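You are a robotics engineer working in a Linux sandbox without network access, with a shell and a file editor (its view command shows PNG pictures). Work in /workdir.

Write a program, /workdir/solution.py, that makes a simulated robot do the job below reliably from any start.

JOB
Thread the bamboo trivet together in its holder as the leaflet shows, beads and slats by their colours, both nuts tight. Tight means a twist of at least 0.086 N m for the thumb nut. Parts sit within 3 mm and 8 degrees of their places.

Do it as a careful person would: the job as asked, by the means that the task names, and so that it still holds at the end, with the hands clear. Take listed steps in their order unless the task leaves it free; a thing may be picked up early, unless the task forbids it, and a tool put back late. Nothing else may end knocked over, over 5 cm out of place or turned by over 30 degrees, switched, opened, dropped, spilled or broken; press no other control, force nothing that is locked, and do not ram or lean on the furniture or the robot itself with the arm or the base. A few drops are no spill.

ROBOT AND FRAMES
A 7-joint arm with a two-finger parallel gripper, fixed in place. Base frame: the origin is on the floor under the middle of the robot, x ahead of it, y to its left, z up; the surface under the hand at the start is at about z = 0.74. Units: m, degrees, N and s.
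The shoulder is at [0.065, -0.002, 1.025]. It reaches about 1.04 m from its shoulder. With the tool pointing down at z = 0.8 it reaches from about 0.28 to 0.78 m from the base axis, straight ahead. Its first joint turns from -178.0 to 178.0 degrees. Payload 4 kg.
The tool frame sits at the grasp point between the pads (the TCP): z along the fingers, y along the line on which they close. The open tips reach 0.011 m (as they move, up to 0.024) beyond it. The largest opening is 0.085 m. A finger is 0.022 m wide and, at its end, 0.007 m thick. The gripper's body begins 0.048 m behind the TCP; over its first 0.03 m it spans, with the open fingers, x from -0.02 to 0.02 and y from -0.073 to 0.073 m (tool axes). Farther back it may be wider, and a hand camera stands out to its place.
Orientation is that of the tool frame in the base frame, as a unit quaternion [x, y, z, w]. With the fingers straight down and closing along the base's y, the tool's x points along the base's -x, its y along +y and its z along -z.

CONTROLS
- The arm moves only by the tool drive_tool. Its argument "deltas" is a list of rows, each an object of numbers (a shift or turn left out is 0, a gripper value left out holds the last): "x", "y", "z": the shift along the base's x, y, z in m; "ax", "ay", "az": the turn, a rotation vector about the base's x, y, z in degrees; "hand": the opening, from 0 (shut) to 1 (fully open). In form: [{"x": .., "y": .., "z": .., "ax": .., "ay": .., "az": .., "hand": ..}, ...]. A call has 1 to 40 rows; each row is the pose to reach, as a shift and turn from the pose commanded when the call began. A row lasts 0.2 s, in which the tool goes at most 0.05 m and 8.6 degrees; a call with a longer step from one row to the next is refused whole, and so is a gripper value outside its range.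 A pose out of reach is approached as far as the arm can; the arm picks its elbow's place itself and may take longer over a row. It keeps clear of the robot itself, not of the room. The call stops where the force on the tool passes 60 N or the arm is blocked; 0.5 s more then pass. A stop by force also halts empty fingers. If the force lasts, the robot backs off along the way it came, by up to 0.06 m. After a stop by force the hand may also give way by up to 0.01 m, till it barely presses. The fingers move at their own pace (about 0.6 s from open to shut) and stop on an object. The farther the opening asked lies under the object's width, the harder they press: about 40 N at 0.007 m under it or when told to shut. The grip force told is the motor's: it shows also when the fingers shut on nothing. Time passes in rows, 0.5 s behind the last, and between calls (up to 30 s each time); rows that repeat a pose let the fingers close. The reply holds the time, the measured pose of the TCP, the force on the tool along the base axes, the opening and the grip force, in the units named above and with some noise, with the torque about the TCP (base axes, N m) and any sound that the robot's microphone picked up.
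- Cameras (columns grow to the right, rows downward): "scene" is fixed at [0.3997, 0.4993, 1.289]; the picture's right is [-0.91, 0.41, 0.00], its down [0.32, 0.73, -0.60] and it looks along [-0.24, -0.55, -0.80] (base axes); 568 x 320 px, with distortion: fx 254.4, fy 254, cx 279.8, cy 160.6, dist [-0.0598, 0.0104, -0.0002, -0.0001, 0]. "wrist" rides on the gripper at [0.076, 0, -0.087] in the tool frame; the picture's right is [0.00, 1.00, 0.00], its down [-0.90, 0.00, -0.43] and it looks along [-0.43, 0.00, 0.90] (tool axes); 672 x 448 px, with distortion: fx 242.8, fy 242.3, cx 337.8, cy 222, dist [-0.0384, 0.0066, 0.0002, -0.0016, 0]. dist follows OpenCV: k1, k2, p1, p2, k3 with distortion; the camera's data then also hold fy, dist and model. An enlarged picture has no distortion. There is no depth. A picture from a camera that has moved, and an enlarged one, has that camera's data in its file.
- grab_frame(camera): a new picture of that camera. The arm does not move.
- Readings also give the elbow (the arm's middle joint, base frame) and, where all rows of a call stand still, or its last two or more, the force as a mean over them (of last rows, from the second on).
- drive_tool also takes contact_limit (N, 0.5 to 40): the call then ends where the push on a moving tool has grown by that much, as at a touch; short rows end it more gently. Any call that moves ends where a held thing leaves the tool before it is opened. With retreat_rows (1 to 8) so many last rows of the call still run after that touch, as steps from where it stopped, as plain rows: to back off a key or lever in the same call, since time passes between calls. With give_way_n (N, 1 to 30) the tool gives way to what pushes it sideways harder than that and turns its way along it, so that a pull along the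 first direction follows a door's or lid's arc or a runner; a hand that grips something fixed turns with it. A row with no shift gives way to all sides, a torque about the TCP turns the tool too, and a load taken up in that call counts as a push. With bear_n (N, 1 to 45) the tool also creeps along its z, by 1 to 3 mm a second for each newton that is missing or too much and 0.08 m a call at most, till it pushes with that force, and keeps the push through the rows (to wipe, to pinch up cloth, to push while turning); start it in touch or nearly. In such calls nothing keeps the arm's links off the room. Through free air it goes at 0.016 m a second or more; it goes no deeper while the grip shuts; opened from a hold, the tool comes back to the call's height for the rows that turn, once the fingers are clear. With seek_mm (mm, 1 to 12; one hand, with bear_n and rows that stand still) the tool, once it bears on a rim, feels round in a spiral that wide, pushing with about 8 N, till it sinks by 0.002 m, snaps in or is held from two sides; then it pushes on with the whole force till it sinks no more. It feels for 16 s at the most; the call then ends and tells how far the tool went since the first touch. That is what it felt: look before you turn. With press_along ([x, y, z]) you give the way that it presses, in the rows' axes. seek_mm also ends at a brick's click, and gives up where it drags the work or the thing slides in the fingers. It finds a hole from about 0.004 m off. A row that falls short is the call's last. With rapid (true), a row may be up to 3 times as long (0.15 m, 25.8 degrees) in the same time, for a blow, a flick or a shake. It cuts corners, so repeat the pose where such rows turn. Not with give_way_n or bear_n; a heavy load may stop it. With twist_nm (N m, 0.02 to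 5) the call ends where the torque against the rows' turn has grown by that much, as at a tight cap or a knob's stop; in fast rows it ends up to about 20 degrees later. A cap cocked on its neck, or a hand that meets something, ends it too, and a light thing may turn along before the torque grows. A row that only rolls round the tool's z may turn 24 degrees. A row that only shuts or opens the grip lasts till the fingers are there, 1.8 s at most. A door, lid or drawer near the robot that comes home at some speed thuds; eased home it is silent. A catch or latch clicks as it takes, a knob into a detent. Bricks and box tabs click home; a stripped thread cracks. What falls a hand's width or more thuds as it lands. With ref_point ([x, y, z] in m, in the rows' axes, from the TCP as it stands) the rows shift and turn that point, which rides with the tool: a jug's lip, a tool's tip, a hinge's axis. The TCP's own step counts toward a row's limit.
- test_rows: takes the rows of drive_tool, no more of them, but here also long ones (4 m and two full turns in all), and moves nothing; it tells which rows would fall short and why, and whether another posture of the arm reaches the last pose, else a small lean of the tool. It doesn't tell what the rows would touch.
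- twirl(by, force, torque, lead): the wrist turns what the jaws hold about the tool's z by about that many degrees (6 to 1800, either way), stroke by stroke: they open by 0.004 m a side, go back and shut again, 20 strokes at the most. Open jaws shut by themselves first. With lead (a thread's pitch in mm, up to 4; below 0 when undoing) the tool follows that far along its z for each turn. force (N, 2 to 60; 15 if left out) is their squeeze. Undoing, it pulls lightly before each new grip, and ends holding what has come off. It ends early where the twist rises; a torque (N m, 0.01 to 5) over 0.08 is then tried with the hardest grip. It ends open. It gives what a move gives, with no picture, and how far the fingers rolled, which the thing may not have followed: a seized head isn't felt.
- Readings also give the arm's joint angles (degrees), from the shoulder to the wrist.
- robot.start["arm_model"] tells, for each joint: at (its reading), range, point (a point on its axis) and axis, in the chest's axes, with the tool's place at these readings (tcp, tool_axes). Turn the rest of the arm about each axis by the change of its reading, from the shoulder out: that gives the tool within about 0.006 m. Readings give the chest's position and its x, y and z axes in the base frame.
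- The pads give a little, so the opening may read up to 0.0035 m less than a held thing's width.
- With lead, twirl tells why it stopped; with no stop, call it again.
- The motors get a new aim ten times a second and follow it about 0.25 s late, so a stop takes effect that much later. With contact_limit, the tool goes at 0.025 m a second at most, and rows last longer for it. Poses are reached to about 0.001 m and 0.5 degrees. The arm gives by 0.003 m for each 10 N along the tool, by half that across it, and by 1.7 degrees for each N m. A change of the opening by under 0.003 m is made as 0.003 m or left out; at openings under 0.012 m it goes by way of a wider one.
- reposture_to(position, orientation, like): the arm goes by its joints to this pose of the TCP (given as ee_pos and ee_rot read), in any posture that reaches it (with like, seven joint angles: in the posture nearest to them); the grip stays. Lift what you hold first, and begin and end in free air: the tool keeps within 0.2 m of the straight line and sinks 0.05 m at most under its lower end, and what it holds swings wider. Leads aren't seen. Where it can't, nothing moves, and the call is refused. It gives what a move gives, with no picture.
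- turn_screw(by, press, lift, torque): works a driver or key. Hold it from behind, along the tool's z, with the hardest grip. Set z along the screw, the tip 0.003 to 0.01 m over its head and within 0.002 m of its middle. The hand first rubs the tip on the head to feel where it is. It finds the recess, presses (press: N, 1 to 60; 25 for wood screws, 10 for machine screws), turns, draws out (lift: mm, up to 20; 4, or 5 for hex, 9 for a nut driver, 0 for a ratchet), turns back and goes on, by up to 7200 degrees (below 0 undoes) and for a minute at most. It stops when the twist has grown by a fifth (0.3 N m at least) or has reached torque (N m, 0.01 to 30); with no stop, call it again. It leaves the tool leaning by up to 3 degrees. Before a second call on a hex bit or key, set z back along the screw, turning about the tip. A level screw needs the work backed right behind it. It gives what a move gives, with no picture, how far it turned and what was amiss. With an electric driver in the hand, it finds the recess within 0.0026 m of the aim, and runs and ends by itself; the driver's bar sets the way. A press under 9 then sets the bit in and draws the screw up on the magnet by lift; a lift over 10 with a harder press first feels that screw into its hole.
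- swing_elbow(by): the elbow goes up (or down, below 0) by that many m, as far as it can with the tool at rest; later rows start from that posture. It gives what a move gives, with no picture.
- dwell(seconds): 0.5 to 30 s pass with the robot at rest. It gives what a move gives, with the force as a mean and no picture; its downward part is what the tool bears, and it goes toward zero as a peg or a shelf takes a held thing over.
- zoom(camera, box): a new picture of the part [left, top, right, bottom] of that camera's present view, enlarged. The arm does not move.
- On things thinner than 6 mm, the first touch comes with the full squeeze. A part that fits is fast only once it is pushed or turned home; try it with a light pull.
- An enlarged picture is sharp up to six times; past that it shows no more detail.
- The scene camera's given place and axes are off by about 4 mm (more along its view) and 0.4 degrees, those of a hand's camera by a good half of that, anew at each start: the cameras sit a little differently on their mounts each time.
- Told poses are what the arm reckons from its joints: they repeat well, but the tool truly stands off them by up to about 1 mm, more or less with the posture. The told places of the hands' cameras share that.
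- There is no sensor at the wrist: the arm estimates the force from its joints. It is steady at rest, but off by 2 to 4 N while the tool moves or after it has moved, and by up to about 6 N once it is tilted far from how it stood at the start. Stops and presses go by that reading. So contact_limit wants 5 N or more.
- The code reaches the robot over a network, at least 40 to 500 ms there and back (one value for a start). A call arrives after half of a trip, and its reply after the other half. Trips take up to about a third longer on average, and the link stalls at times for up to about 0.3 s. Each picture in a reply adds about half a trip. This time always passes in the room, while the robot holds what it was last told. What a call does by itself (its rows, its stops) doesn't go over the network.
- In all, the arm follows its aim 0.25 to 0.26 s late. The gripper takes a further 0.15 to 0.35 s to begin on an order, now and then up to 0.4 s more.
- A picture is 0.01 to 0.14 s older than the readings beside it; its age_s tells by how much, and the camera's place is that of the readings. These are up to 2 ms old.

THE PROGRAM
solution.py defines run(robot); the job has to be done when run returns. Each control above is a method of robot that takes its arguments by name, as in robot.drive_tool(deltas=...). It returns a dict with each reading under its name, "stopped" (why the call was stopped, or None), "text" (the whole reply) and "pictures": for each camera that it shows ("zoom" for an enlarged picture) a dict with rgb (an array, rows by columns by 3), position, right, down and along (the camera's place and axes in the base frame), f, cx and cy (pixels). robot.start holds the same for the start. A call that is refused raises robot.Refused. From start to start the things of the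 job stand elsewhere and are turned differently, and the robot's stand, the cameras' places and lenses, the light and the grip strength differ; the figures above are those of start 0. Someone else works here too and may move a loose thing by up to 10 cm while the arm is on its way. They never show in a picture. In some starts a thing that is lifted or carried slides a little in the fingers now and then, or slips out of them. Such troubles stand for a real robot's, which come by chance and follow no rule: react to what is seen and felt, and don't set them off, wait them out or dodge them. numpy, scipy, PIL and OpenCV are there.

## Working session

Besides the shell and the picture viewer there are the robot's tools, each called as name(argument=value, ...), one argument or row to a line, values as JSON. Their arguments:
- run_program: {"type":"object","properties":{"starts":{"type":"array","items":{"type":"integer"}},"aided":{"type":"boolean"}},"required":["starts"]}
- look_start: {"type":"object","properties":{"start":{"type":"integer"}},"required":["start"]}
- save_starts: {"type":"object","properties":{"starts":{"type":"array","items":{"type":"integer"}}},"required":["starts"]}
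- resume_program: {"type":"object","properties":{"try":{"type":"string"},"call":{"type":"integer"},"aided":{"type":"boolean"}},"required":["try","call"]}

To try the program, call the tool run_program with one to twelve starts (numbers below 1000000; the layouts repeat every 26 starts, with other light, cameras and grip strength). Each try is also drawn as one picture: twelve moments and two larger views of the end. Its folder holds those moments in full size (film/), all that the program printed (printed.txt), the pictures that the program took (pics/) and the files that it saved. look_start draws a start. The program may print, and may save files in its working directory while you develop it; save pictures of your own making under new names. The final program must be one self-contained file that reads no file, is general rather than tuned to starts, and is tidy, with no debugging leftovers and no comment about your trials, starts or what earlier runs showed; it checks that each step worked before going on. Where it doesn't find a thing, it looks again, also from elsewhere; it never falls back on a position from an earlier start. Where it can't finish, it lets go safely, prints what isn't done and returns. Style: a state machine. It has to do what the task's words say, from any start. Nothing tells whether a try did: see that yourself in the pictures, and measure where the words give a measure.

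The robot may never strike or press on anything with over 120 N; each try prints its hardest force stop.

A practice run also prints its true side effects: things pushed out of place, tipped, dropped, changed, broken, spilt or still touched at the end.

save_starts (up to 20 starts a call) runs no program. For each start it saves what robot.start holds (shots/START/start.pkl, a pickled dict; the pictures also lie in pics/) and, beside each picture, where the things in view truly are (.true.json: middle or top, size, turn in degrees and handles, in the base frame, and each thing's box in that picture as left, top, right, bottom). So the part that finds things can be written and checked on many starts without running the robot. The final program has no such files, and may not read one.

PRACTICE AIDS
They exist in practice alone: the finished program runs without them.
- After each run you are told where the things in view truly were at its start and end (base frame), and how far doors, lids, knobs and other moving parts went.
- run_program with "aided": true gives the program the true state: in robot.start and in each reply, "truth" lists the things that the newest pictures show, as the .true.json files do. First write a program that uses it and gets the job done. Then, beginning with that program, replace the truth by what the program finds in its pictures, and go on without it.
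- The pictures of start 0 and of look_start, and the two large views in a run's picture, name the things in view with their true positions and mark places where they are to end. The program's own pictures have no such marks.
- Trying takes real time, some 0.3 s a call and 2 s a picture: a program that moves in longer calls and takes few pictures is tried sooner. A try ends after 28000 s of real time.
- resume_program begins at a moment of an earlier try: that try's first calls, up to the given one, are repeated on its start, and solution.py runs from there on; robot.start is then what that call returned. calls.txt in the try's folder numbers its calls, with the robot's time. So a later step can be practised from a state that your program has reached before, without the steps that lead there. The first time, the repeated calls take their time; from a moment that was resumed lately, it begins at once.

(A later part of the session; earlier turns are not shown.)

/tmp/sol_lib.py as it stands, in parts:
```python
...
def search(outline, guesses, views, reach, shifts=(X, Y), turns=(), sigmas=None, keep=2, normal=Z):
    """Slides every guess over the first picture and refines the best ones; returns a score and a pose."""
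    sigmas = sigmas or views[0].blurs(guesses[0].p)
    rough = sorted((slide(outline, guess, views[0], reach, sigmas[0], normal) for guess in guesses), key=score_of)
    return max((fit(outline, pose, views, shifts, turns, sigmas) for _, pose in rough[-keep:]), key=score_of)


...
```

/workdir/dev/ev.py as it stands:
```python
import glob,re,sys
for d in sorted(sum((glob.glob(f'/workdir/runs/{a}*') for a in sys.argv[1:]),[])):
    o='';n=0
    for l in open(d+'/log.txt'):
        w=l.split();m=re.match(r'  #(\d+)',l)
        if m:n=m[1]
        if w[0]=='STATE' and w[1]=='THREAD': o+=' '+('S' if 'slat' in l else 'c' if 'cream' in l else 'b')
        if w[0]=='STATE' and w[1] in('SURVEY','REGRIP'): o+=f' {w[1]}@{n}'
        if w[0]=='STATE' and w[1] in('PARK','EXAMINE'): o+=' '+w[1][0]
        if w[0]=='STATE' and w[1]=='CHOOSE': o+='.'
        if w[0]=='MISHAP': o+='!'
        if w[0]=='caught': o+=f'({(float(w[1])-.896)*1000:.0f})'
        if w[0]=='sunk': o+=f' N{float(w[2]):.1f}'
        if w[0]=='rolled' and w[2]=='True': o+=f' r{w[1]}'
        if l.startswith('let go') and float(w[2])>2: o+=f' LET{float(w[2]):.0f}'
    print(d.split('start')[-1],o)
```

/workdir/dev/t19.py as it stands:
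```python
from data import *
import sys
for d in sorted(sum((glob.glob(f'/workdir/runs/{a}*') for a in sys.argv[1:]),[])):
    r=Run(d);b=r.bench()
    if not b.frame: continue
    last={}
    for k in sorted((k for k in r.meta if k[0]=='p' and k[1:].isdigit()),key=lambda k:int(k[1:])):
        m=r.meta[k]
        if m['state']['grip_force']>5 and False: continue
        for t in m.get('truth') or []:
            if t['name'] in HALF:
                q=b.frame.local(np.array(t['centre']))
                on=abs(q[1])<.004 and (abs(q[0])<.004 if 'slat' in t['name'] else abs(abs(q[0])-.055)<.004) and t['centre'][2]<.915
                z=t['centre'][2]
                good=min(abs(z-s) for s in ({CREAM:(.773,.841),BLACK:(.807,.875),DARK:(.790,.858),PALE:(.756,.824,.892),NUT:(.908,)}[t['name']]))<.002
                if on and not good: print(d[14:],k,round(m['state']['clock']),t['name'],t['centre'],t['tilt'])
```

run_program(
  starts=[15,25,26,32,35,41,51,27,28,29,30,31],
  aided=true,
)

```text
start 15: the program ran to its end; ended at 1182 s after 418 calls; force stops 0; side effects: none; picture: runs/028_start15/film.png
truly, at the start (base frame, m): cream bead middle [0.647, 0.183, 0.755], turned -17.0 degrees; cream bead middle [0.74, 0.116, 0.747], turned -29.0 degrees; dark slat middle [0.556, -0.402, 0.75], turned -104.0 degrees; black bead middle [0.561, 0.209, 0.755], turned -17.0 degrees; black bead middle [0.523, 0.05, 0.747], turned -48.0 degrees; pale slat middle [0.382, -0.448, 0.75], turned 116.0 degrees; cream bead middle [0.604, 0.196, 0.755], turned -17.0 degrees; cream bead middle [0.572, -0.067, 0.747], turned 155.0 degrees; dark slat middle [0.608, -0.479, 0.75], turned -89.0 degrees; black bead middle [0.516, 0.238, 0.755], turned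 106.0 degrees; black bead middle [0.49, 0.167, 0.755], turned -108.0 degrees; pale slat middle [0.709, -0.386, 0.75], turned 32.0 degrees; thumb nut middle [0.457, 0.254, 0.754], turned 89.0 degrees; thumb nut middle [0.463, 0.205, 0.754], turned 83.0 degrees; trivet frame middle [0.54, -0.225, 0.827], turned -90.0 degrees
truly, at the end (base frame, m): cream bead middle [0.54, -0.28, 0.773], turned -26.0 degrees; cream bead middle [0.54, -0.279, 0.841], turned -37.0 degrees; dark slat middle [0.54, -0.225, 0.79], turned -90.0 degrees; black bead middle [0.54, -0.17, 0.807], turned -38.0 degrees; black bead middle [0.541, -0.28, 0.807], turned -31.0 degrees; pale slat middle [0.54, -0.225, 0.824], turned 90.0 degrees; cream bead middle [0.54, -0.17, 0.773], turned -32.0 degrees; cream bead middle [0.54, -0.17, 0.841], turned 159.0 degrees; dark slat middle [0.54, -0.225, 0.858], turned -90.0 degrees; black bead middle [0.54, -0.28, 0.875], turned 68.0 degrees; black bead middle [0.54, -0.17, 0.875], turned -111.0 degrees; pale slat middle [0.54, -0.225, 0.892], turned 90.0 degrees; thumb nut middle [0.54, -0.17, 0.908], turned 96.0 degrees; thumb nut middle [0.54, -0.28, 0.908], turned 30.0 degrees; trivet frame middle [0.54, -0.225, 0.827], turned -90.0 degrees
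The trivet is threaded and both nuts are tight.

start 25: the program ran to its end; ended at 1134 s after 435 calls; force stops 0; side effects: none; picture: runs/028_start25/film.png
truly, at the start (base frame, m): cream bead middle [0.797, 0.264, 0.747], turned 28.0 degrees; dark slat middle [0.596, -0.379, 0.75], turned 102.0 degrees; black bead middle [0.64, 0.28, 0.755], turned 0.0 degrees; black bead middle [0.654, 0.138, 0.747], turned -42.0 degrees; pale slat middle [0.457, -0.354, 0.75], turned -82.0 degrees; cream bead middle [0.606, 0.324, 0.747], turned -121.0 degrees; cream bead middle [0.644, 0.07, 0.747], turned -53.0 degrees; dark slat middle [0.733, -0.202, 0.75], turned 124.0 degrees; black bead middle [0.586, 0.261, 0.755], turned -177.0 degrees; black bead middle [0.518, 0.009, 0.747], turned 35.0 degrees; pale slat middle [0.753, -0.401, 0.75], turned -75.0 degrees; thumb nut middle [0.55, 0.28, 0.754], turned 0.0 degrees; thumb nut middle [0.531, 0.214, 0.754], turned -1.0 degrees; trivet frame middle [0.59, -0.125, 0.827], turned -90.0 degrees
truly, at the end (base frame, m): cream bead middle [0.591, -0.18, 0.773], turned 15.0 degrees; cream bead middle [0.59, -0.071, 0.841], turned 67.0 degrees; dark slat middle [0.59, -0.126, 0.858], turned 90.0 degrees; black bead middle [0.59, -0.07, 0.875], turned -21.0 degrees; black bead middle [0.591, -0.18, 0.807], turned -56.0 degrees; pale slat middle [0.59, -0.125, 0.824], turned -90.0 degrees; cream bead middle [0.59, -0.18, 0.841], turned 158.0 degrees; cream bead middle [0.59, -0.07, 0.773], turned -68.0 degrees; dark slat middle [0.591, -0.125, 0.79], turned 90.0 degrees; black bead middle [0.59, -0.07, 0.807], turned 86.0 degrees; black bead middle [0.591, -0.18, 0.875], turned 67.0 degrees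; pale slat middle [0.59, -0.125, 0.892], turned -90.0 degrees; thumb nut middle [0.59, -0.07, 0.908], turned -66.0 degrees; thumb nut middle [0.59, -0.18, 0.908], turned -81.0 degrees; trivet frame middle [0.59, -0.125, 0.827], turned -90.0 degrees
take: stopped in row 4: the held thing left the tool; the commanded pose is now the measured one
The trivet is threaded and both nuts are tight.

start 26: the program ran to its end; ended at 1216 s after 504 calls; force stops 0; side effects: none; picture: runs/028_start26/film.png
truly, at the start (base frame, m): cream bead middle [0.741, 0.215, 0.747], turned 143.0 degrees; dark slat middle [0.541, -0.372, 0.75], turned -104.0 degrees; black bead middle [0.571, 0.273, 0.746], turned -6.0 degrees; black bead middle [0.586, 0.046, 0.747], turned -147.0 degrees; pale slat middle [0.45, -0.285, 0.75], turned -109.0 degrees; cream bead middle [0.51, 0.326, 0.747], turned 146.0 degrees; dark slat middle [0.68, -0.484, 0.75], turned -101.0 degrees; black bead middle [0.545, 0.23, 0.755], turned 0.0 degrees; black bead middle [0.653, -0.013, 0.747], turned 75.0 degrees; pale slat middle [0.761, -0.357, 0.75], turned 165.0 degrees; thumb nut middle [0.503, 0.215, 0.754], turned -119.0 degrees; thumb nut middle [0.473, 0.141, 0.748], turned 162.0 degrees; bead board middle [0.59, 0.205, 0.747], turned -90.0 degrees
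truly, at the end (base frame, m): cream bead middle [0.54, -0.23, 0.773], turned 123.0 degrees; cream bead middle [0.54, -0.12, 0.773], turned -29.0 degrees; dark slat middle [0.54, -0.176, 0.79], turned -90.0 degrees; black bead middle [0.54, -0.121, 0.875], turned -32.0 degrees; black bead middle [0.54, -0.12, 0.807], turned -156.0 degrees; pale slat middle [0.54, -0.175, 0.824], turned -90.0 degrees; cream bead middle [0.54, -0.23, 0.841], turned 112.0 degrees; cream bead middle [0.54, -0.121, 0.841], turned -97.0 degrees; dark slat middle [0.54, -0.176, 0.858], turned -90.0 degrees; black bead middle [0.54, -0.23, 0.875], turned -26.0 degrees; black bead middle [0.54, -0.23, 0.807], turned 74.0 degrees; pale slat middle [0.54, -0.176, 0.892], turned 90.0 degrees; thumb nut middle [0.54, -0.23, 0.908], turned 128.0 degrees; thumb nut middle [0.54, -0.12, 0.908], turned 93.0 degrees; trivet frame middle [0.54, -0.175, 0.827], turned -90.0 degrees
The trivet is threaded and both nuts are tight.

start 32: the program ran to its end; ended at 1230 s after 475 calls; force stops 0; side effects: none; picture: runs/028_start32/film.png
truly, at the start (base frame, m): cream bead middle [0.723, 0.146, 0.755], turned 52.0 degrees; cream bead middle [0.813, -0.033, 0.747], turned 83.0 degrees; dark slat middle [0.707, -0.544, 0.75], turned -97.0 degrees; black bead middle [0.601, 0.199, 0.755], turned 107.0 degrees; black bead middle [0.665, -0.043, 0.747], turned -97.0 degrees; pale slat middle [0.589, -0.488, 0.75], turned 82.0 degrees; cream bead middle [0.695, 0.188, 0.755], turned -53.0 degrees; cream bead middle [0.669, 0.101, 0.755], turned 112.0 degrees; dark slat middle [0.712, -0.309, 0.75], turned 175.0 degrees; black bead middle [0.567, 0.149, 0.755], turned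 -5.0 degrees; black bead middle [0.596, -0.099, 0.747], turned -25.0 degrees; pale slat middle [0.874, -0.463, 0.75], turned -20.0 degrees; thumb nut middle [0.425, -0.003, 0.746], turned 9.0 degrees; thumb nut middle [0.653, -0.12, 0.746], turned -11.0 degrees; trivet frame middle [0.59, -0.275, 0.827], turned -90.0 degrees; bead board middle [0.621, 0.144, 0.747], turned -92.0 degrees
truly, at the end (base frame, m): cream bead middle [0.59, -0.22, 0.773], turned 55.0 degrees; cream bead middle [0.59, -0.22, 0.841], turned 84.0 degrees; dark slat middle [0.59, -0.275, 0.79], turned -90.0 degrees; black bead middle [0.591, -0.33, 0.875], turned 88.0 degrees; black bead middle [0.59, -0.22, 0.807], turned -92.0 degrees; pale slat middle [0.59, -0.275, 0.892], turned 90.0 degrees; cream bead middle [0.591, -0.329, 0.841], turned -65.0 degrees; cream bead middle [0.59, -0.33, 0.773], turned 130.0 degrees; dark slat middle [0.59, -0.275, 0.858], turned -90.0 degrees; black bead middle [0.59, -0.22, 0.875], turned -21.0 degrees; black bead middle [0.59, -0.329, 0.807], turned -17.0 degrees; pale slat middle [0.59, -0.275, 0.824], turned -90.0 degrees; thumb nut middle [0.59, -0.33, 0.908], turned -33.0 degrees; thumb nut middle [0.59, -0.22, 0.908], turned -33.0 degrees; trivet frame middle [0.59, -0.275, 0.827], turned -90.0 degrees
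park: stopped in row 10: the held thing left the tool; the commanded pose is now the measured one
The trivet is threaded and both nuts are tight.

start 35: the program ran to its end; ended at 1142 s after 394 calls; force stops 0; side effects: none; picture: runs/028_start35/film.png
truly, at the start (base frame, m): cream bead middle [0.715, 0.125, 0.747], turned -68.0 degrees; cream bead middle [0.613, 0.011, 0.747], turned 37.0 degrees; dark slat middle [0.549, -0.409, 0.75], turned -82.0 degrees; black bead middle [0.59, 0.23, 0.755], turned 0.0 degrees; black bead middle [0.647, 0.09, 0.747], turned 55.0 degrees; pale slat middle [0.453, -0.397, 0.75], turned -89.0 degrees; cream bead middle [0.635, 0.23, 0.755], turned 0.0 degrees; cream bead middle [0.562, 0.11, 0.747], turned 155.0 degrees; dark slat middle [0.605, -0.387, 0.75], turned 85.0 degrees; black bead middle [0.48, 0.276, 0.747], turned 144.0 degrees; black bead middle [0.424, 0.008, 0.747], turned -152.0 degrees; pale slat middle [0.629, -0.184, 0.75], turned 116.0 degrees; thumb nut middle [0.5, 0.23, 0.754], turned 0.0 degrees; thumb nut middle [0.374, 0.117, 0.746], turned 18.0 degrees; trivet frame middle [0.54, -0.175, 0.827], turned -90.0 degrees; bead board middle [0.59, 0.205, 0.747], turned -90.0 degrees
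truly, at the end (base frame, m): cream bead middle [0.54, -0.23, 0.841], turned -75.0 degrees; dark slat middle [0.54, -0.174, 0.79], turned -90.0 degrees; black bead middle [0.54, -0.12, 0.807], turned -22.0 degrees; black bead middle [0.54, -0.229, 0.807], turned 48.0 degrees; pale slat middle [0.54, -0.174, 0.824], turned -90.0 degrees; cream bead middle [0.54, -0.12, 0.841], turned 146.0 degrees; dark slat middle [0.54, -0.175, 0.858], turned 90.0 degrees; black bead middle [0.54, -0.23, 0.875], turned 68.0 degrees; black bead middle [0.54, -0.12, 0.875], turned -95.0 degrees; pale slat middle [0.54, -0.175, 0.892], turned 90.0 degrees; thumb nut middle [0.54, -0.12, 0.908], turned -33.0 degrees; thumb nut middle [0.54, -0.23, 0.908], turned -13.0 degrees; trivet frame middle [0.54, -0.175, 0.827], turned -90.0 degrees
The trivet is threaded and both nuts are tight.

start 41: the program ran to its end; ended at 1184 s after 418 calls; force stops 0; side effects: none; picture: runs/028_start41/film.png
truly, at the start (base frame, m): cream bead middle [0.647, 0.183, 0.755], turned -17.0 degrees; cream bead middle [0.74, 0.116, 0.747], turned -29.0 degrees; dark slat middle [0.556, -0.402, 0.75], turned -104.0 degrees; black bead middle [0.561, 0.209, 0.755], turned -17.0 degrees; black bead middle [0.523, 0.05, 0.747], turned -48.0 degrees; pale slat middle [0.382, -0.448, 0.75], turned 116.0 degrees; cream bead middle [0.604, 0.196, 0.755], turned -17.0 degrees; cream bead middle [0.572, -0.067, 0.747], turned 155.0 degrees; dark slat middle [0.608, -0.479, 0.75], turned -89.0 degrees; black bead middle [0.516, 0.238, 0.755], turned 106.0 degrees; black bead middle [0.49, 0.167, 0.755], turned -108.0 degrees; pale slat middle [0.709, -0.386, 0.75], turned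 32.0 degrees; thumb nut middle [0.457, 0.254, 0.754], turned 89.0 degrees; thumb nut middle [0.463, 0.205, 0.754], turned 83.0 degrees; bead board middle [0.554, 0.185, 0.747], turned -107.0 degrees; trivet frame middle [0.54, -0.225, 0.827], turned -90.0 degrees
truly, at the end (base frame, m): cream bead middle [0.541, -0.28, 0.773], turned -30.0 degrees; cream bead middle [0.54, -0.171, 0.841], turned -38.0 degrees; dark slat middle [0.54, -0.226, 0.79], turned -90.0 degrees; black bead middle [0.54, -0.28, 0.875], turned -37.0 degrees; black bead middle [0.54, -0.28, 0.807], turned -30.0 degrees; pale slat middle [0.54, -0.226, 0.824], turned 90.0 degrees; cream bead middle [0.54, -0.28, 0.841], turned 159.0 degrees; dark slat middle [0.54, -0.225, 0.858], turned -90.0 degrees; black bead middle [0.54, -0.171, 0.807], turned 68.0 degrees; black bead middle [0.54, -0.171, 0.875], turned -113.0 degrees; pale slat middle [0.54, -0.226, 0.892], turned 90.0 degrees; thumb nut middle [0.54, -0.17, 0.908], turned 67.0 degrees; thumb nut middle [0.54, -0.28, 0.908], turned 21.0 degrees; trivet frame middle [0.54, -0.225, 0.827], turned -90.0 degrees
The trivet is threaded and both nuts are tight.

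start 51: the program ran to its end; ended at 1391 s after 523 calls; force stops 0; side effects: none; picture: runs/028_start51/film.png
truly, at the start (base frame, m): cream bead middle [0.797, 0.264, 0.747], turned 28.0 degrees; cream bead middle [0.857, 0.038, 0.747], turned 60.0 degrees; dark slat middle [0.596, -0.379, 0.75], turned 102.0 degrees; black bead middle [0.64, 0.28, 0.755], turned 0.0 degrees; black bead middle [0.654, 0.138, 0.747], turned -42.0 degrees; pale slat middle [0.457, -0.354, 0.75], turned -82.0 degrees; cream bead middle [0.606, 0.324, 0.747], turned -121.0 degrees; cream bead middle [0.644, 0.07, 0.747], turned -53.0 degrees; dark slat middle [0.733, -0.202, 0.75], turned 124.0 degrees; black bead middle [0.586, 0.261, 0.755], turned -177.0 degrees; black bead middle [0.518, 0.009, 0.747], turned 35.0 degrees; pale slat middle [0.753, -0.401, 0.75], turned -75.0 degrees; thumb nut middle [0.55, 0.28, 0.754], turned 0.0 degrees; thumb nut middle [0.531, 0.214, 0.754], turned -1.0 degrees; bead board middle [0.64, 0.255, 0.747], turned -90.0 degrees
truly, at the end (base frame, m): cream bead middle [0.59, -0.07, 0.841], turned 62.0 degrees; dark slat middle [0.59, -0.125, 0.79], turned 90.0 degrees; black bead middle [0.59, -0.07, 0.875], turned -23.0 degrees; black bead middle [0.59, -0.07, 0.807], turned -56.0 degrees; pale slat middle [0.59, -0.124, 0.824], turned -90.0 degrees; cream bead middle [0.59, -0.07, 0.773], turned 159.0 degrees; cream bead middle [0.59, -0.179, 0.841], turned -65.0 degrees; dark slat middle [0.59, -0.124, 0.858], turned 91.0 degrees; black bead middle [0.59, -0.18, 0.875], turned 157.0 degrees; black bead middle [0.591, -0.179, 0.807], turned 66.0 degrees; pale slat middle [0.59, -0.125, 0.892], turned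 -90.0 degrees; thumb nut middle [0.59, -0.18, 0.908], turned -51.0 degrees; thumb nut middle [0.59, -0.07, 0.908], turned -41.0 degrees; trivet frame middle [0.59, -0.125, 0.827], turned -90.0 degrees
take: stopped in row 4: the held thing left the tool; the commanded pose is now the measured one
take: the fingers met something beside the pale slat
take: the fingers met something beside the pale slat
The trivet is threaded and both nuts are tight.

start 27: the program ran to its end; ended at 1086 s after 403 calls; force stops 0; side effects: none; picture: runs/028_start27/film.png
truly, at the start (base frame, m): cream bead middle [0.68, 0.305, 0.747], turned -29.0 degrees; cream bead middle [0.813, 0.036, 0.747], turned -71.0 degrees; dark slat middle [0.586, -0.464, 0.75], turned -80.0 degrees; black bead middle [0.71, 0.26, 0.747], turned 62.0 degrees; black bead middle [0.64, 0.13, 0.755], turned 0.0 degrees; pale slat middle [0.418, -0.453, 0.75], turned 151.0 degrees; cream bead middle [0.672, 0.108, 0.755], turned 104.0 degrees; dark slat middle [0.647, -0.389, 0.75], turned -98.0 degrees; black bead middle [0.66, 0.234, 0.747], turned -78.0 degrees; black bead middle [0.595, 0.13, 0.755], turned 0.0 degrees; pale slat middle [0.697, -0.568, 0.75], turned -107.0 degrees; thumb nut middle [0.405, 0.095, 0.746], turned -123.0 degrees; thumb nut middle [0.598, 0.041, 0.746], turned 137.0 degrees; trivet frame middle [0.59, -0.225, 0.827], turned -90.0 degrees; bead board middle [0.64, 0.155, 0.747], turned -90.0 degrees
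truly, at the end (base frame, m): cream bead middle [0.59, -0.28, 0.841], turned -59.0 degrees; cream bead middle [0.591, -0.171, 0.841], turned -68.0 degrees; dark slat middle [0.59, -0.226, 0.858], turned -90.0 degrees; black bead middle [0.59, -0.17, 0.807], turned 39.0 degrees; black bead middle [0.591, -0.17, 0.875], turned -19.0 degrees; pale slat middle [0.59, -0.225, 0.824], turned 90.0 degrees; cream bead middle [0.59, -0.28, 0.773], turned 96.0 degrees; dark slat middle [0.59, -0.225, 0.79], turned -90.0 degrees; black bead middle [0.59, -0.28, 0.807], turned -113.0 degrees; black bead middle [0.59, -0.28, 0.875], turned -22.0 degrees; pale slat middle [0.591, -0.225, 0.892], turned -90.0 degrees; thumb nut middle [0.59, -0.17, 0.908], turned -176.0 degrees; thumb nut middle [0.59, -0.28, 0.908], turned 96.0 degrees; trivet frame middle [0.59, -0.225, 0.827], turned -90.0 degrees
The trivet is threaded and both nuts are tight.

start 28: the program ran to its end; ended at 1382 s after 590 calls; force stops 0; side effects: none; picture: runs/028_start28/film.png
truly, at the start (base frame, m): cream bead middle [0.679, -0.184, 0.747], turned -22.0 degrees; dark slat middle [0.521, -0.504, 0.75], turned 104.0 degrees; black bead middle [0.628, 0.147, 0.747], turned -93.0 degrees; black bead middle [0.586, 0.017, 0.755], turned 16.0 degrees; pale slat middle [0.434, -0.487, 0.75], turned -97.0 degrees; dark slat middle [0.618, -0.574, 0.75], turned -88.0 degrees; black bead middle [0.523, 0.09, 0.755], turned 33.0 degrees; black bead middle [0.542, 0.006, 0.755], turned 54.0 degrees; pale slat middle [0.745, -0.39, 0.75], turned 97.0 degrees; thumb nut middle [0.385, -0.004, 0.746], turned 41.0 degrees; thumb nut middle [0.56, -0.094, 0.746], turned -98.0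 degrees; short divider middle [0.509, 0.515, 0.764], turned -90.0 degrees; short divider middle [0.545, 0.515, 0.764], turned -90.0 degrees; slotted block middle [0.545, 0.515, 0.748], turned -90.0 degrees; long divider middle [0.581, 0.515, 0.764], turned -90.0 degrees; bead board middle [0.59, 0.055, 0.747], turned -90.0 degrees
truly, at the end (base frame, m): cream bead middle [0.54, -0.38, 0.773], turned 95.0 degrees; cream bead middle [0.54, -0.379, 0.841], turned -5.0 degrees; dark slat middle [0.54, -0.325, 0.79], turned 90.0 degrees; black bead middle [0.54, -0.38, 0.875], turned -112.0 degrees; black bead middle [0.54, -0.27, 0.807], turned 16.0 degrees; pale slat middle [0.54, -0.324, 0.824], turned -90.0 degrees; cream bead middle [0.539, -0.27, 0.841], turned -23.0 degrees; dark slat middle [0.54, -0.325, 0.858], turned -90.0 degrees; black bead middle [0.54, -0.27, 0.875], turned 43.0 degrees; black bead middle [0.54, -0.38, 0.807], turned 44.0 degrees; pale slat middle [0.54, -0.325, 0.892], turned 90.0 degrees; thumb nut middle [0.54, -0.38, 0.908], turned 25.0 degrees; thumb nut middle [0.54, -0.27, 0.908], turned -100.0 degrees; trivet frame middle [0.54, -0.325, 0.827], turned -90.0 degrees
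align: stopped in row 6: the held thing left the tool; the commanded pose is now the measured one
check: the dark slat is not on the rods
thread: the dark slat met the rod's tip
take: stopped in row 4: the held thing left the tool; the commanded pose is now the measured one
The trivet is threaded and both nuts are tight.

start 29: the program ran to its end; ended at 1192 s after 443 calls; force stops 0; side effects: none; picture: runs/028_start29/film.png
truly, at the start (base frame, m): cream bead middle [0.72, 0.035, 0.746], turned 83.0 degrees; cream bead middle [0.698, -0.038, 0.755], turned -62.0 degrees; dark slat middle [0.597, -0.53, 0.75], turned -126.0 degrees; black bead middle [0.696, 0.116, 0.747], turned -21.0 degrees; black bead middle [0.577, -0.035, 0.755], turned 173.0 degrees; pale slat middle [0.379, -0.438, 0.75], turned 143.0 degrees; cream bead middle [0.641, 0.187, 0.747], turned 139.0 degrees; cream bead middle [0.641, 0.024, 0.755], turned -65.0 degrees; dark slat middle [0.643, -0.297, 0.75], turned 78.0 degrees; black bead middle [0.574, 0.105, 0.747], turned -143.0 degrees; black bead middle [0.547, -0.037, 0.755], turned -179.0 degrees; pale slat middle [0.752, -0.431, 0.75], turned -104.0 degrees; thumb nut middle [0.357, 0.056, 0.746], turned 45.0 degrees; thumb nut middle [0.341, -0.027, 0.746], turned 154.0 degrees; bead board middle [0.593, 0.004, 0.747], turned -86.0 degrees
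truly, at the end (base frame, m): cream bead middle [0.54, -0.22, 0.841], turned 112.0 degrees; cream bead middle [0.54, -0.33, 0.773], turned -65.0 degrees; dark slat middle [0.54, -0.275, 0.858], turned -90.0 degrees; black bead middle [0.541, -0.33, 0.875], turned -29.0 degrees; black bead middle [0.54, -0.33, 0.807], turned 177.0 degrees; pale slat middle [0.541, -0.275, 0.824], turned 90.0 degrees; cream bead middle [0.539, -0.22, 0.773], turned 113.0 degrees; cream bead middle [0.54, -0.33, 0.841], turned -36.0 degrees; dark slat middle [0.54, -0.275, 0.79], turned 90.0 degrees; black bead middle [0.54, -0.221, 0.875], turned -158.0 degrees; black bead middle [0.54, -0.22, 0.807], turned 174.0 degrees; pale slat middle [0.54, -0.276, 0.892], turned 90.0 degrees; thumb nut middle [0.54, -0.22, 0.908], turned -3.0 degrees; thumb nut middle [0.54, -0.33, 0.908], turned 119.0 degrees; trivet frame middle [0.54, -0.275, 0.827], turned -90.0 degrees
The trivet is threaded and both nuts are tight.

start 30: the program ran to its end; ended at 1383 s after 515 calls; force stops 0; side effects: none; picture: runs/028_start30/film.png
truly, at the start (base frame, m): cream bead middle [0.68, 0.18, 0.755], turned 0.0 degrees; cream bead middle [0.648, -0.039, 0.747], turned 22.0 degrees; dark slat middle [0.567, -0.461, 0.75], turned -103.0 degrees; black bead middle [0.59, 0.18, 0.755], turned 0.0 degrees; black bead middle [0.443, -0.008, 0.747], turned 84.0 degrees; pale slat middle [0.372, -0.325, 0.75], turned -84.0 degrees; cream bead middle [0.635, 0.18, 0.755], turned 0.0 degrees; cream bead middle [0.507, -0.068, 0.747], turned 18.0 degrees; dark slat middle [0.635, -0.387, 0.75], turned -77.0 degrees; black bead middle [0.545, 0.18, 0.755], turned 0.0 degrees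; black bead middle [0.545, 0.13, 0.755], turned 0.0 degrees; pale slat middle [0.776, -0.432, 0.75], turned -2.0 degrees; thumb nut middle [0.581, 0.243, 0.746], turned 148.0 degrees; thumb nut middle [0.421, 0.134, 0.746], turned 172.0 degrees; bead board middle [0.59, 0.155, 0.747], turned -90.0 degrees; short divider middle [0.509, 0.615, 0.764], turned -90.0 degrees
truly, at the end (base frame, m): cream bead middle [0.541, -0.28, 0.773], turned -25.0 degrees; cream bead middle [0.539, -0.171, 0.841], turned 23.0 degrees; dark slat middle [0.539, -0.225, 0.858], turned -90.0 degrees; black bead middle [0.54, -0.28, 0.875], turned -22.0 degrees; black bead middle [0.541, -0.28, 0.807], turned 135.0 degrees; pale slat middle [0.54, -0.225, 0.824], turned -89.0 degrees; cream bead middle [0.541, -0.28, 0.841], turned 66.0 degrees; dark slat middle [0.54, -0.225, 0.79], turned -90.0 degrees; black bead middle [0.539, -0.17, 0.807], turned -20.0 degrees; black bead middle [0.539, -0.17, 0.875], turned -21.0 degrees; pale slat middle [0.539, -0.225, 0.892], turned -90.0 degrees; thumb nut middle [0.54, -0.28, 0.908], turned -58.0 degrees; thumb nut middle [0.54, -0.17, 0.908], turned 106.0 degrees; trivet frame middle [0.54, -0.225, 0.827], turned -90.0 degrees
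align: stopped in row 8: the held thing left the tool; the commanded pose is now the measured one
check: the pale slat is not on the rods
The trivet is threaded and both nuts are tight.

start 31: the program ran to its end; ended at 1133 s after 418 calls; force stops 0; side effects: none; picture: runs/028_start31/film.png
truly, at the start (base frame, m): cream bead middle [0.652, 0.103, 0.747], turned 122.0 degrees; cream bead middle [0.737, 0.17, 0.755], turned -6.0 degrees; dark slat middle [0.594, -0.424, 0.75], turned 171.0 degrees; black bead middle [0.606, 0.291, 0.747], turned 130.0 degrees; black bead middle [0.646, 0.173, 0.755], turned 9.0 degrees; pale slat middle [0.372, -0.399, 0.75], turned -92.0 degrees; cream bead middle [0.599, 0.341, 0.747], turned 61.0 degrees; cream bead middle [0.685, 0.18, 0.755], turned 0.0 degrees; dark slat middle [0.732, -0.205, 0.75], turned 78.0 degrees; black bead middle [0.595, 0.23, 0.755], turned 0.0 degrees; black bead middle [0.502, 0.056, 0.747], turned 99.0 degrees; pale slat middle [0.754, -0.383, 0.75], turned 93.0 degrees; thumb nut middle [0.415, 0.129, 0.746], turned 79.0 degrees; thumb nut middle [0.461, 0.083, 0.746], turned -102.0 degrees; bead board middle [0.64, 0.205, 0.747], turned -90.0 degrees
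truly, at the end (base frame, m): cream bead middle [0.589, -0.12, 0.773], turned 110.0 degrees; cream bead middle [0.59, -0.229, 0.841], turned 0.0 degrees; dark slat middle [0.589, -0.174, 0.79], turned 90.0 degrees; black bead middle [0.59, -0.23, 0.807], turned 105.0 degrees; black bead middle [0.59, -0.23, 0.875], turned 22.0 degrees; pale slat middle [0.59, -0.175, 0.824], turned -90.0 degrees; cream bead middle [0.59, -0.12, 0.841], turned 22.0 degrees; cream bead middle [0.59, -0.229, 0.773], turned -24.0 degrees; dark slat middle [0.59, -0.175, 0.858], turned 90.0 degrees; black bead middle [0.59, -0.12, 0.875], turned -23.0 degrees; black bead middle [0.59, -0.119, 0.807], turned 118.0 degrees; pale slat middle [0.59, -0.175, 0.892], turned 90.0 degrees; thumb nut middle [0.59, -0.23, 0.908], turned 35.0 degrees; thumb nut middle [0.59, -0.12, 0.908], turned -130.0 degrees; trivet frame middle [0.59, -0.175, 0.827], turned -90.0 degrees
The trivet is threaded and both nuts are tight.
```

```bash
cd /workdir/dev; python3 ev.py 028; python3 t19.py 028; grep -n MISHAP ../runs/028_start51/log.txt ../runs/028_start28/log.txt | cut -c1-120
```

```text
15  SURVEY@3. c(-0). c. S. b(-0). b. S(-1). c. c(0). P. S. b. b(1). P. S. N3.9 r2184 r2186. N3.0 r2160 r2162
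25  SURVEY@3. c(-1). c.! SURVEY@83. S. b(0). b(0). S(-2). c. c(0). S. b(1). b(-0). P. S. P. N4.3 r2174 r2176. N2.8 r2177 r2179
26  SURVEY@3. c. c. S(-4)(-22). b(1). b. S(-1). c(1). E P. c. P. S. b(1). E P. b(1). P. S(-1). N3.6 r2159 r2161. E P. N2.9 r2182 r2184
27  SURVEY@3. c. c(-1). S(-0). b. b. S(-4). c. c. S(-5)(-23). b(-1). b(-1). P. S. N3.6 r2189 r2191. N2.6 r2189 r2191
28  SURVEY@3. c(0). c.!! SURVEY@113. S! S. b. b. S(-0). c. c(1). P. P. S(3). b. b.! SURVEY@450. P. P. S. N4.2 r2184 r2186. N3.9 r2184 r2186
29  SURVEY@3. c(-0). c(-0). S(-0). b(-0). b. S(-1). c(0). E P. c(-3). S. b(-0). b. P. S(-0). N3.0 r2183 r2185. N4.0 r2184 r2186
30  SURVEY@3. c. c. S. b(-0). b. S(1). c. c(0). S. b. b(0). P.!! SURVEY@345. P. P. P. S. N1.4 r2336 r2338. N3.6 r2180 r2182
31  SURVEY@3. c(-0). c(1). S. b(-1). b. S. c(0). c. S(-1). b(-0). b. P. S(-2). N3.3 r2173 r2175. N3.8 r2164 r2166
32  SURVEY@3. c. c(0). P. S. b. b. P. S(-1). c(0). c. P. S. b. b. P! SURVEY@362. S. N4.6 r2170 r2172. N3.5 r2174 r2176
35  SURVEY@3. c. c. S(-1). b. b. S(-1). c(-1). c(-0). S(-0). b(-1). b. S(-0). N2.2 r2160 r2162. N1.4 r2182 r2184
41  SURVEY@3. c(-1). c. S(-3). b(-1). b(-1). S. c(-1). c(-1). P. S. b(-1). b. P. S. N3.5 r2183 r2185. N3.0 r2159 r2161
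51  SURVEY@3. c. c(-1). S(-2). b(0). b. S(1). c(1). c. S. b(0). b. P.! SURVEY@310. P.! SURVEY@362.! SURVEY@396. P. S(1). N3.4 r2174 r2176. N4.0 r2163 r2165
028_start28 p174 311 dark slat [0.54, -0.325, 0.794] 3
028_start28 p178 317 dark slat [0.54, -0.325, 0.794] 3
../runs/028_start51/log.txt:470:MISHAP stopped in row 4: the held thing left the tool; the commanded pose is now the mea
../runs/028_start51/log.txt:540:MISHAP the fingers met something beside the pale slat
../runs/028_start51/log.txt:584:MISHAP the fingers met something beside the pale slat
../runs/028_start28/log.txt:121:MISHAP stopped in row 6: the held thing left the tool; the commanded pose is now the mea
../runs/028_start28/log.txt:168:MISHAP the dark slat is not on the rods
../runs/028_start28/log.txt:232:MISHAP the dark slat met the rod's tip
../runs/028_start28/log.txt:667:MISHAP stopped in row 4: the held thing left the tool; the commanded pose is now the mea
```

```bash
cd /workdir/dev; python3 lg.py 028_start51; python3 lg.py 028_start28
```

```text
#0 0s cream bead -1: SURVEY@3 h0.80 s0.49
#48 103s cream bead 1: h0.79x s0.52
#70 153s dark slat 0: h0.83 h0.95x s0.63
#96 206s black bead -1: h0.89x s0.53
#123 266s black bead 1: h0.90 s0.49
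#144 308s pale slat 0: h0.84 h0.98x s0.92
#170 360s cream bead -1: h0.81x s0.48
#196 411s cream bead 1: h0.75 s0.52
#215 449s dark slat 0: h0.78 h0.97 s0.82
#239 491s black bead -1: h0.87x s0.49
#264 545s black bead 1: h0.87 s0.54
#283 582s pale slat 0: PARK@294 !306[4: the held thing left the tool] SURVEY@310 PARK@339 !359[the fingers met something beside the pal] SURVEY@362 !393[the fingers met something beside the pal] SURVEY@396 PARK@427 h0.83 h1.00x s0.92
#459 917s thumb nut -1: h0.87 sunkT3.421 r1130F r2030F r2174T r2176T s0.62
#491 1153s thumb nut 1: h0.90 sunkT4.007 r1120F r2020F r2163T r2165T s0.68
#522 1388s :

#0 0s cream bead -1: SURVEY@3 h0.75x s0.46
#47 94s cream bead 1: h0.75 s0.52
#71 141s dark slat 0: !80[6: the held thing left the tool] s0.13 s-0.03 s-0.02 s-0.02 s0.09 s-0.07 s-0.09 s-0.02 s-0.02 s-0.01 s-0.03 s-0.02 !112[the dark slat is not on the rods] SURVEY@113 h0.70 h0.80 !155[the dark slat met the rod's tip] h0.74 h0.99 s0.11 s-0.02 s-0.02 s0.03 s0.75
#197 356s black bead -1: h0.94 s0.47
#222 400s black bead 1: h0.89 s0.51
#246 444s pale slat 0: h0.73 h0.95x s0.84
#275 495s cream bead -1: h0.85 s0.49
#301 538s cream bead 1: h0.76x s0.55
#326 584s dark slat 0: PARK@334 h0.79 h0.95 PARK@353 h0.72 h0.93x s0.84
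#387 683s black bead -1: h0.88 s0.51
#411 724s black bead 1: h0.93 s0.47
#435 775s pale slat 0: !446[4: the held thing left the tool] SURVEY@450 PARK@479 PARK@494 h0.79 h0.98 s0.90
#525 925s thumb nut -1: h0.85 sunkT4.153 r1130F r2040F r2184T r2186T s0.64
#557 1153s thumb nut 1: h0.90 sunkT3.868 r1140F r2040F r2184T r2186T s0.71
#588 1380s :
```

```bash
cd /workdir/dev; python3 lg.py 028_start51 339 361 150 | cut -c1-150; echo ...; python3 lg.py 028_start51 389 394 150 | cut -c1-150; echo; python3 lg.py 028_start28 138 163 150 | cut -c1-150 | grep -v "^STATE"
```

```text
#339 683.4 drive 4 [645.3 -303.1 805.7] [-22.6 52.2 0.3] F [1.1 0.1 0.2] w 0.0202 43.6
STATE PARK [(pale slat 0)]
parking <pale slat [625.0 -294.4 819.0] t1 h32 s1.00> [-147.51  -38.      0.  ]
#340 685.2 drive 5 [645.3 -302.9 926.5] [-22.6 52.2 0.3] F [1.7 -0.3 1.6] w 0.0202 42.7
#341 692.2 drive 25 [609.5 -304.5 925.5] [-147.8 -38.1 0.2] F [-0.1 -0.4 -0.3] w 0.0202 42.4
#342 693.6 drive 3 [609.4 -305.0 869.9] [-147.6 -38.0 0.0] F [0.2 -0.3 1.8] w 0.0202 43
#343 696.6 drive 11 [609.0 -304.8 830.2] [-147.6 -38.0 0.0] F [-0.1 0.4 2.1] w 0.0202 43.2
#344 698.5 drive 3 [609.1 -304.8 830.5] [-147.6 -38.0 0.0] F [-0.1 0.4 2.4] w 0.0317 0.2
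#345 700.1 drive 4 [609.3 -304.1 870.7] [-147.6 -38.0 0.0] F [0.3 -0.7 0.5] w 0.0317 0.2
STATE CHOOSE [(pale slat 0)]
chosen <pale slat [625.0 -294.4 819.0] t1 h32 s1.00> [122.49 -38.     0.  ] 0.022
STATE APPROACH [(pale slat 0)]
#346 701.9 drive 5 [608.4 -304.7 994.5] [-147.6 -37.9 0.1] F [-0.7 0.4 0.6] w 0.0317 0.1
#347 703.3 drive 3 [608.5 -304.7 1038.9] [-147.6 -37.9 -0.0] F [-0.5 0.4 1.0] w 0.0317 0.1
#348 708.1 repos 0 [608.4 -304.7 1038.9] [-147.5 -38.2 0.1] F [-0.3 0.0 0.4] w 0.0317 0
#349 712.8 drive 25 [461.2 -192.7 1039.9] [-55.8 -37.7 0.2] F [-1.9 1.4 0.1] w 0.0216 0.1 out of reach approached as far as the arm can: row 18 (row 1
#350 722.1 repos 0 [620.2 -286.4 1038.9] [122.4 -38.1 -0.2] F [2.3 1.0 3.0] w 0.0216 0.1
#351 724.1 drive 6 [619.9 -286.4 877.3] [122.4 -38.1 -0.0] F [1.9 0.2 2.9] w 0.0216 0
#352 zoom (pale slat [0.625 -0.294 0.819] 123.0 90)
again <pale slat [625.8 -293.3 819.0] t1 h31 s0.95>
#353 726.3 drive 4 [619.4 -286.4 994.7] [122.4 -38.0 -0.1] F [0.3 1.9 1.8] w 0.0216 0
#354 732.3 drive 25 [616.4 -287.9 994.0] [-32.2 -5.8 -0.0] F [-0.6 1.2 0.8] w 0.031 0.2
#355 734.1 drive 5 [625.8 -293.0 994.5] [-59.0 0.2 -0.0] F [-0.1 -0.2 -0.5] w 0.031 0
#356 735.7 drive 4 [626.4 -293.4 875.2] [-58.9 0.2 -0.0] F [-0.1 1.4 -1.0] w 0.031 0.1
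#357 zoom (pale slat [0.625 -0.294 0.819] 123.0 90)
again <pale slat [624.6 -293.8 819.0] t1 h32 s0.90>
STATE TAKE [(pale slat 0)]
#358 737.5 drive 2 [624.9 -293.8 858.6] [-57.6 0.2 -0.0] F [-1.1 0.3 0.5] w 0.031 0.1
#359 739.3 drive 6 [625.2 -294.1 849.7] [-57.6 0.2 -0.0] F [-0.4 1.2 1.6] w 0.031 0 row 5: TOUCH
MISHAP the fingers met something beside the pale slat
STATE RECOVER [(pale slat 0)]
#360 741 dwell 0 [625.2 -294.0 849.7] [-57.6 0.2 -0.0] F [-0.3 1.2 1.2] w 0.031 0
#361 743.1 drive 6 [624.9 -293.8 889.2] [-57.8 0.2 -0.0] F [-1.9 1.2 0.9] w 0.031 0.1
...
#389 790.8 drive 8 [626.4 -293.4 993.6] [120.4 0.1 -0.2] F [-0.5 1.0 0.9] w 0.0313 0.1
#390 792.4 drive 4 [625.7 -293.8 876.5] [120.4 0.1 -0.2] F [1.2 0.1 -0.8] w 0.0313 0.1
#391 zoom (pale slat [0.626 -0.294 0.819] -147.0 90)
again <pale slat [625.8 -292.2 819.0] t1 h32 s0.91>
STATE TAKE [(pale slat 0)]
#392 794.2 drive 2 [625.7 -292.3 858.4] [122.3 -0.1 0.1] F [0.5 0.5 0.4] w 0.0313 0
#393 796 drive 6 [626.2 -292.2 849.4] [122.2 -0.3 -0.0] F [0.0 -0.1 3.0] w 0.0313 0 row 5: TOUCH
MISHAP the fingers met something beside the pale slat
STATE RECOVER [(pale slat 0)]
#394 797.8 dwell 0 [626.3 -292.2 849.4] [122.2 -0.3 -0.0] F [0.1 -0.1 2.6] w 0.0313 0.2

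#138 262.2 drive 14 [509.2 -485.8 992.9] [-77.7 -0.1 0.1] F [0.7 2.0 -0.9] w 0.0308 0
#139 264 drive 6 [509.0 -485.3 806.6] [-77.5 -0.1 0.1] F [2.0 -1.1 0.0] w 0.0308 0.2
#140 zoom (dark slat [0.51 -0.485 0.75] 102.0 0)
again <dark slat [510.0 -487.1 750.0] t0 h102 s0.94>
#141 265.4 drive 2 [510.3 -487.5 789.2] [-77.7 -0.1 0.1] F [1.4 0.4 0.4] w 0.0308 0.1
#142 267.3 drive 6 [510.0 -487.3 767.1] [-77.7 0.0 0.2] F [1.2 0.2 0.9] w 0.0308 0.1
#143 268.9 drive 3 [510.1 -487.3 767.3] [-77.7 0.0 0.2] F [1.3 0.1 0.9] w 0.014 44
#144 270.3 drive 4 [510.2 -487.3 807.8] [-77.7 0.0 0.2] F [1.2 1.7 -1.7] w 0.014 44
#145 272.2 drive 6 [509.6 -487.1 967.2] [-77.7 -0.1 0.1] F [2.7 0.4 -1.3] w 0.014 44.2
#146 274.2 drive 7 [539.1 -325.4 994.2] [-90.2 0.1 -0.4] F [0.9 -0.9 -1.9] w 0.014 43.4
#147 zoom (dark slat [0.539 -0.324 0.977] 90.0 1)
held 0.7013 [ 2.46  0.58 13.54] 2.403
#148 zoom (dark slat [0.539 -0.324 0.977] 90.0 1)
#149 zoom (dark slat [0.539 -0.324 0.977] 90.0 1)
held 0.8014 [ 2.57  0.67 13.15] 2.092
#150 277.1 drive 5 [522.0 -212.3 944.1] [-90.2 -2.0 -0.1] F [1.6 0.3 -0.9] w 0.014 43.6
#151 zoom (dark slat [0.522 -0.21 0.927] 90.0 2)
rod 0.7832 [ 0.9  -1.91  0.  ]
#152 278.8 drive 4 [521.4 -323.8 943.8] [-90.2 -1.9 -0.0] F [0.6 -0.3 -1.1] w 0.014 43.9
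#153 zoom (dark slat [0.522 -0.321 0.926] 90.0 2)
rod 0.7531 [ 0.78 -1.8   0.  ]
#154 280.5 drive 4 [540.8 -324.1 937.5] [-90.0 -1.6 -0.0] F [1.2 0.4 3.8] w 0.014 43.2
#155 281.8 drive 25 [541.2 -325.3 936.5] [-90.0 -1.5 0.1] F [0.9 -0.2 0.5] w 0.014 43.8 row 3: TOUCH
MISHAP the dark slat met the rods tip
#156 283.4 dwell 0 [540.5 -324.5 937.0] [-90.0 -1.9 -0.1] F [1.0 0.3 0.2] w 0.014 43.7
#157 285.2 drive 6 [540.2 -324.3 976.0] [-90.0 -2.0 -0.1] F [-1.8 1.8 -1.6] w 0.014 43.7
#158 286.3 drive 2 [540.4 -324.0 994.3] [-90.2 -2.0 -0.1] F [-0.6 0.1 -0.6] w 0.014 43.7
#159 287.5 drive 3 [540.5 -324.0 994.0] [-90.0 -2.0 -0.1] F [-0.5 0.1 -0.6] w 0.014 43.9
#160 zoom (dark slat [0.54 -0.321 0.977] 90.0 1)
held 0.7396 [ 0.26  0.47 17.09] 0.9971
#161 zoom (dark slat [0.54 -0.321 0.977] 90.0 1)
#162 zoom (dark slat [0.54 -0.321 0.977] 90.0 1)
held 0.9872 [ 0.08  0.74 17.01] 1.046
#163 290 drive 4 [522.6 -216.6 947.9] [-90.1 -1.4 0.2] F [0.1 -1.6 -0.4] w 0.014 43.9
```

```bash
cd /workdir/dev; for s in 30 35; do n=$(grep -B3 "sunk True 1.4" ../runs/028_start$s/log.txt | grep -o "#[0-9]*" | tail -1 | tr -d '#'); python3 lg.py 028_start$s $((n-7)) $((n+5)) 160 | cut -c1-160; echo; done
```

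```text
#461 916.1 drive 18 [542.5 -279.0 993.6] [20.0 -0.1 -0.3] F [1.2 -1.2 -0.5] w 0.0149 41.8
#462 zoom (thumb nut [0.542 -0.279 0.974] 143.0 0)
held 0.9013 [-0.88  0.21 20.07] 0
#463 917.9 drive 3 [521.7 -260.7 948.1] [20.0 -0.1 -0.3] F [2.2 -1.0 0.0] w 0.0149 41.7
#464 zoom (pale slat [0.541 -0.224 0.891] -90.0 0) (thumb nut [0.521 -0.261 0.928] 143.0 0)
#465 919.7 drive 3 [538.1 -306.1 947.0] [20.0 -0.1 0.0] F [0.1 -0.2 0.2] w 0.0149 41.9
#466 zoom (thumb nut [0.537 -0.306 0.927] 143.0 0)
rod 0.8437 [-1.26 -0.86  1.75]
#467 922 drive 5 [541.8 -279.8 940.4] [20.0 -0.1 0.0] F [0.2 -1.6 1.6] w 0.0149 41.6
STATE SET_NUT [(thumb nut -1)]
#468 924.3 drive 8 [543.2 -279.6 935.9] [20.0 0.1 -0.2] F [0.4 -0.6 0.4] w 0.0149 41.5 row 7: TOUCH
sunk True 1.427
#469 930 drive 25 [539.3 -280.2 933.7] [-140.0 -0.0 0.3] F [0.2 -0.7 -2.2] w 0.0149 41.8
#470 931.6 drive 4 [539.3 -279.9 933.9] [-159.7 0.1 0.3] F [0.6 -0.3 -2.8] w 0.0149 42.2
#471 933.3 drive 3 [539.5 -280.2 934.2] [-160.2 0.1 0.3] F [-0.1 -1.3 -0.2] w 0.0228 0.1
STATE TIGHTEN [(thumb nut -1)]
#472 934.8 drive 3 [540.5 -279.6 934.2] [-160.2 0.1 0.3] F [-0.1 -1.0 -0.4] w 0.0228 0
#473 1007 twirl 0 [539.3 -280.3 934.2] [140.2 -0.1 0.1] F [0.8 0.6 -1.0] w 0.0236 0.1 fingers rolled: 960.0 strokes: 6
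rolled 1140 False

#371 924.4 drive 14 [540.4 -119.9 993.8] [20.1 0.0 0.2] F [-1.3 -0.3 0.6] w 0.0148 33.1
#372 zoom (thumb nut [0.541 -0.12 0.974] -7.0 0)
held 0.9073 [ 0.1   0.22 19.18] 0
#373 926.3 drive 3 [518.8 -102.1 947.2] [20.1 0.2 0.2] F [-1.7 0.6 0.5] w 0.0148 32.5
#374 zoom (thumb nut [0.52 -0.102 0.927] -7.0 0)
#375 928.2 drive 3 [536.4 -146.2 946.9] [20.1 -0.1 0.0] F [-0.7 2.1 -0.8] w 0.0148 32.7
#376 zoom (pale slat [0.54 -0.175 0.892] 90.0 0) (thumb nut [0.537 -0.147 0.927] -7.0 0)
rod 0.8739 [-1.73 -0.57 -0.44]
#377 930.6 drive 5 [538.4 -119.9 937.2] [20.1 -0.2 0.0] F [-1.7 -0.5 -0.8] w 0.0148 33
STATE SET_NUT [(thumb nut 1)]
#378 932.4 drive 7 [538.7 -119.6 932.8] [20.1 -0.1 0.0] F [-1.2 0.9 1.0] w 0.0148 32.7 row 5: TOUCH
sunk True 1.439
#379 938.3 drive 25 [539.2 -119.9 932.4] [-139.9 0.1 -0.1] F [-1.6 4.1 2.4] w 0.0148 32.6
#380 939.9 drive 4 [538.9 -120.0 932.4] [-160.0 -0.0 -0.1] F [-1.6 4.7 3.0] w 0.0148 33
#381 942.1 drive 3 [538.8 -120.0 932.4] [-160.0 -0.0 -0.1] F [-1.7 2.2 0.3] w 0.0228 0.1
STATE TIGHTEN [(thumb nut 1)]
#382 943.5 drive 3 [538.9 -121.1 933.4] [-160.0 -0.0 -0.1] F [-1.5 2.2 -0.8] w 0.0228 0
#383 1003 twirl 0 [539.4 -118.1 932.3] [139.5 -0.1 -0.1] F [-1.6 -0.3 -1.2] w 0.0239 0.1 fingers rolled: 780.0 strokes: 5
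rolled 960 False
```

```bash
cd /workdir/dev; cat > t23.py <<'E'
import glob,re,sys,numpy as np
A=[]
for d in sorted(sum((glob.glob(f'/workdir/runs/{a}*') for a in sys.argv[1:]),[])):
    L=open(d+'/log.txt').read().split('\n')
    pos=lambda l:np.array(eval(re.search(r'\[.*?\]',l)[0]))
    for i,l in enumerate(L):
        if l.startswith('held'): g=np.array(re.search(r'\[(.*?)\]',l)[1].split(),float)
        if l.startswith('rod'): rod=np.array(re.search(r'\[(.*?)\]',l)[1].split(),float)
        if l.startswith('STATE SET_NUT'): p0=pos(L[i-1])
        if l.startswith('sunk'):
            p1=pos(L[i-1]);p2=pos(L[i+2]);r=[float(x.split()[1]) for x in L[i:i+22] if x.startswith('rolled') and 'True' in x]
            A.append((935.5-p1[2],909-(p1[2]-g[2]-6.5),float(l.split()[2]),p1[2]-p2[2],np.hypot(*(p1-p0)[:2]),r[0] if r else 0,int(d.split('start')[-1])))
A=np.array(sorted(A));np.set_printoptions(precision=1,suppress=True,linewidth=150)
print('abs, abs+grip, visual, further sinking, side shift, rolled, start');print(A[:12]);print(A[-3:]);print(len(A),A.mean(0).round(2).tolist(),A.std(0).round(2).tolist())
print(A[A[:,2]<2.4]);print(A[A[:,5]>2200])
E
python3 t23.py 021 026 028
```

```text
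Traceback (most recent call last):
  File "/workdir/dev/t23.py", line 9, in <module>
    if l.startswith('STATE SET_NUT'): p0=pos(L[i-1])
                                         ~~~^^^^^^^^
  File "/workdir/dev/t23.py", line 5, in <lambda>
    pos=lambda l:np.array(eval(re.search(r'\[.*?\]',l)[0]))
                          ~~~~^^^^^^^^^^^^^^^^^^^^^^^^^^^^
  File "<string>", line 1
    [ 1.53 -1.39  0.94]
      ^^^^^^^^^^^^^^^^
SyntaxError: invalid syntax. Perhaps you forgot a comma?
```

```bash
cd /workdir/dev; cat > t23.py <<'E'
import glob,re,sys,numpy as np
A=[]
for d in sorted(sum((glob.glob(f'/workdir/runs/{a}*') for a in sys.argv[1:]),[])):
    L=open(d+'/log.txt').read().split('\n')
    pos=lambda l:np.array(eval(re.search(r'\[.*?\]',l)[0]))
    for i,l in enumerate(L):
        if l.startswith('held'): g=np.array(re.search(r'\[(.*?)\]',l)[1].split(),float)
        if l.startswith('sunk'):
            p0=pos(L[i-2]);p1=pos(L[i-1]);p2=pos(L[i+2]);r=[float(x.split()[1]) for x in L[i:i+22] if x.startswith('rolled') and 'True' in x]
            A.append((935.5-p1[2],909-(p1[2]-g[2]-6.5),float(l.split()[2]),p1[2]-p2[2],np.hypot(*(p1-p0)[:2]),r[0] if r else 0,int(d.split('start')[-1])))
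A=np.array(sorted(A));np.set_printoptions(precision=1,suppress=True,linewidth=150)
print('abs, abs+grip, visual, further sinking, side shift, rolled, start');print(A[:10]);print(A[-3:]);print(len(A),A.mean(0).round(2).tolist(),A.std(0).round(2).tolist())
print(A[A[:,2]<2.4]);print(A[A[:,5]>2200])
E
python3 t23.py 021 026 028
```

```text
Traceback (most recent call last):
  File "/workdir/dev/t23.py", line 10, in <module>
    A.append((935.5-p1[2],909-(p1[2]-g[2]-6.5),float(l.split()[2]),p1[2]-p2[2],np.hypot(*(p1-p0)[:2]),r[0] if r else 0,int(d.split('start')[-1])))
                                                                                          ~~^~~
numpy._core._exceptions._UFuncNoLoopError: ufunc 'subtract' did not contain a loop with signature matching types (dtype('float64'), dtype('<U21')) -> None
```

```bash
cd /workdir/dev; python3 t23.py 026 028
```

```text
Traceback (most recent call last):
  File "/workdir/dev/t23.py", line 10, in <module>
    A.append((935.5-p1[2],909-(p1[2]-g[2]-6.5),float(l.split()[2]),p1[2]-p2[2],np.hypot(*(p1-p0)[:2]),r[0] if r else 0,int(d.split('start')[-1])))
                                                                                          ~~^~~
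numpy._core._exceptions._UFuncNoLoopError: ufunc 'subtract' did not contain a loop with signature matching types (dtype('float64'), dtype('<U21')) -> None
```

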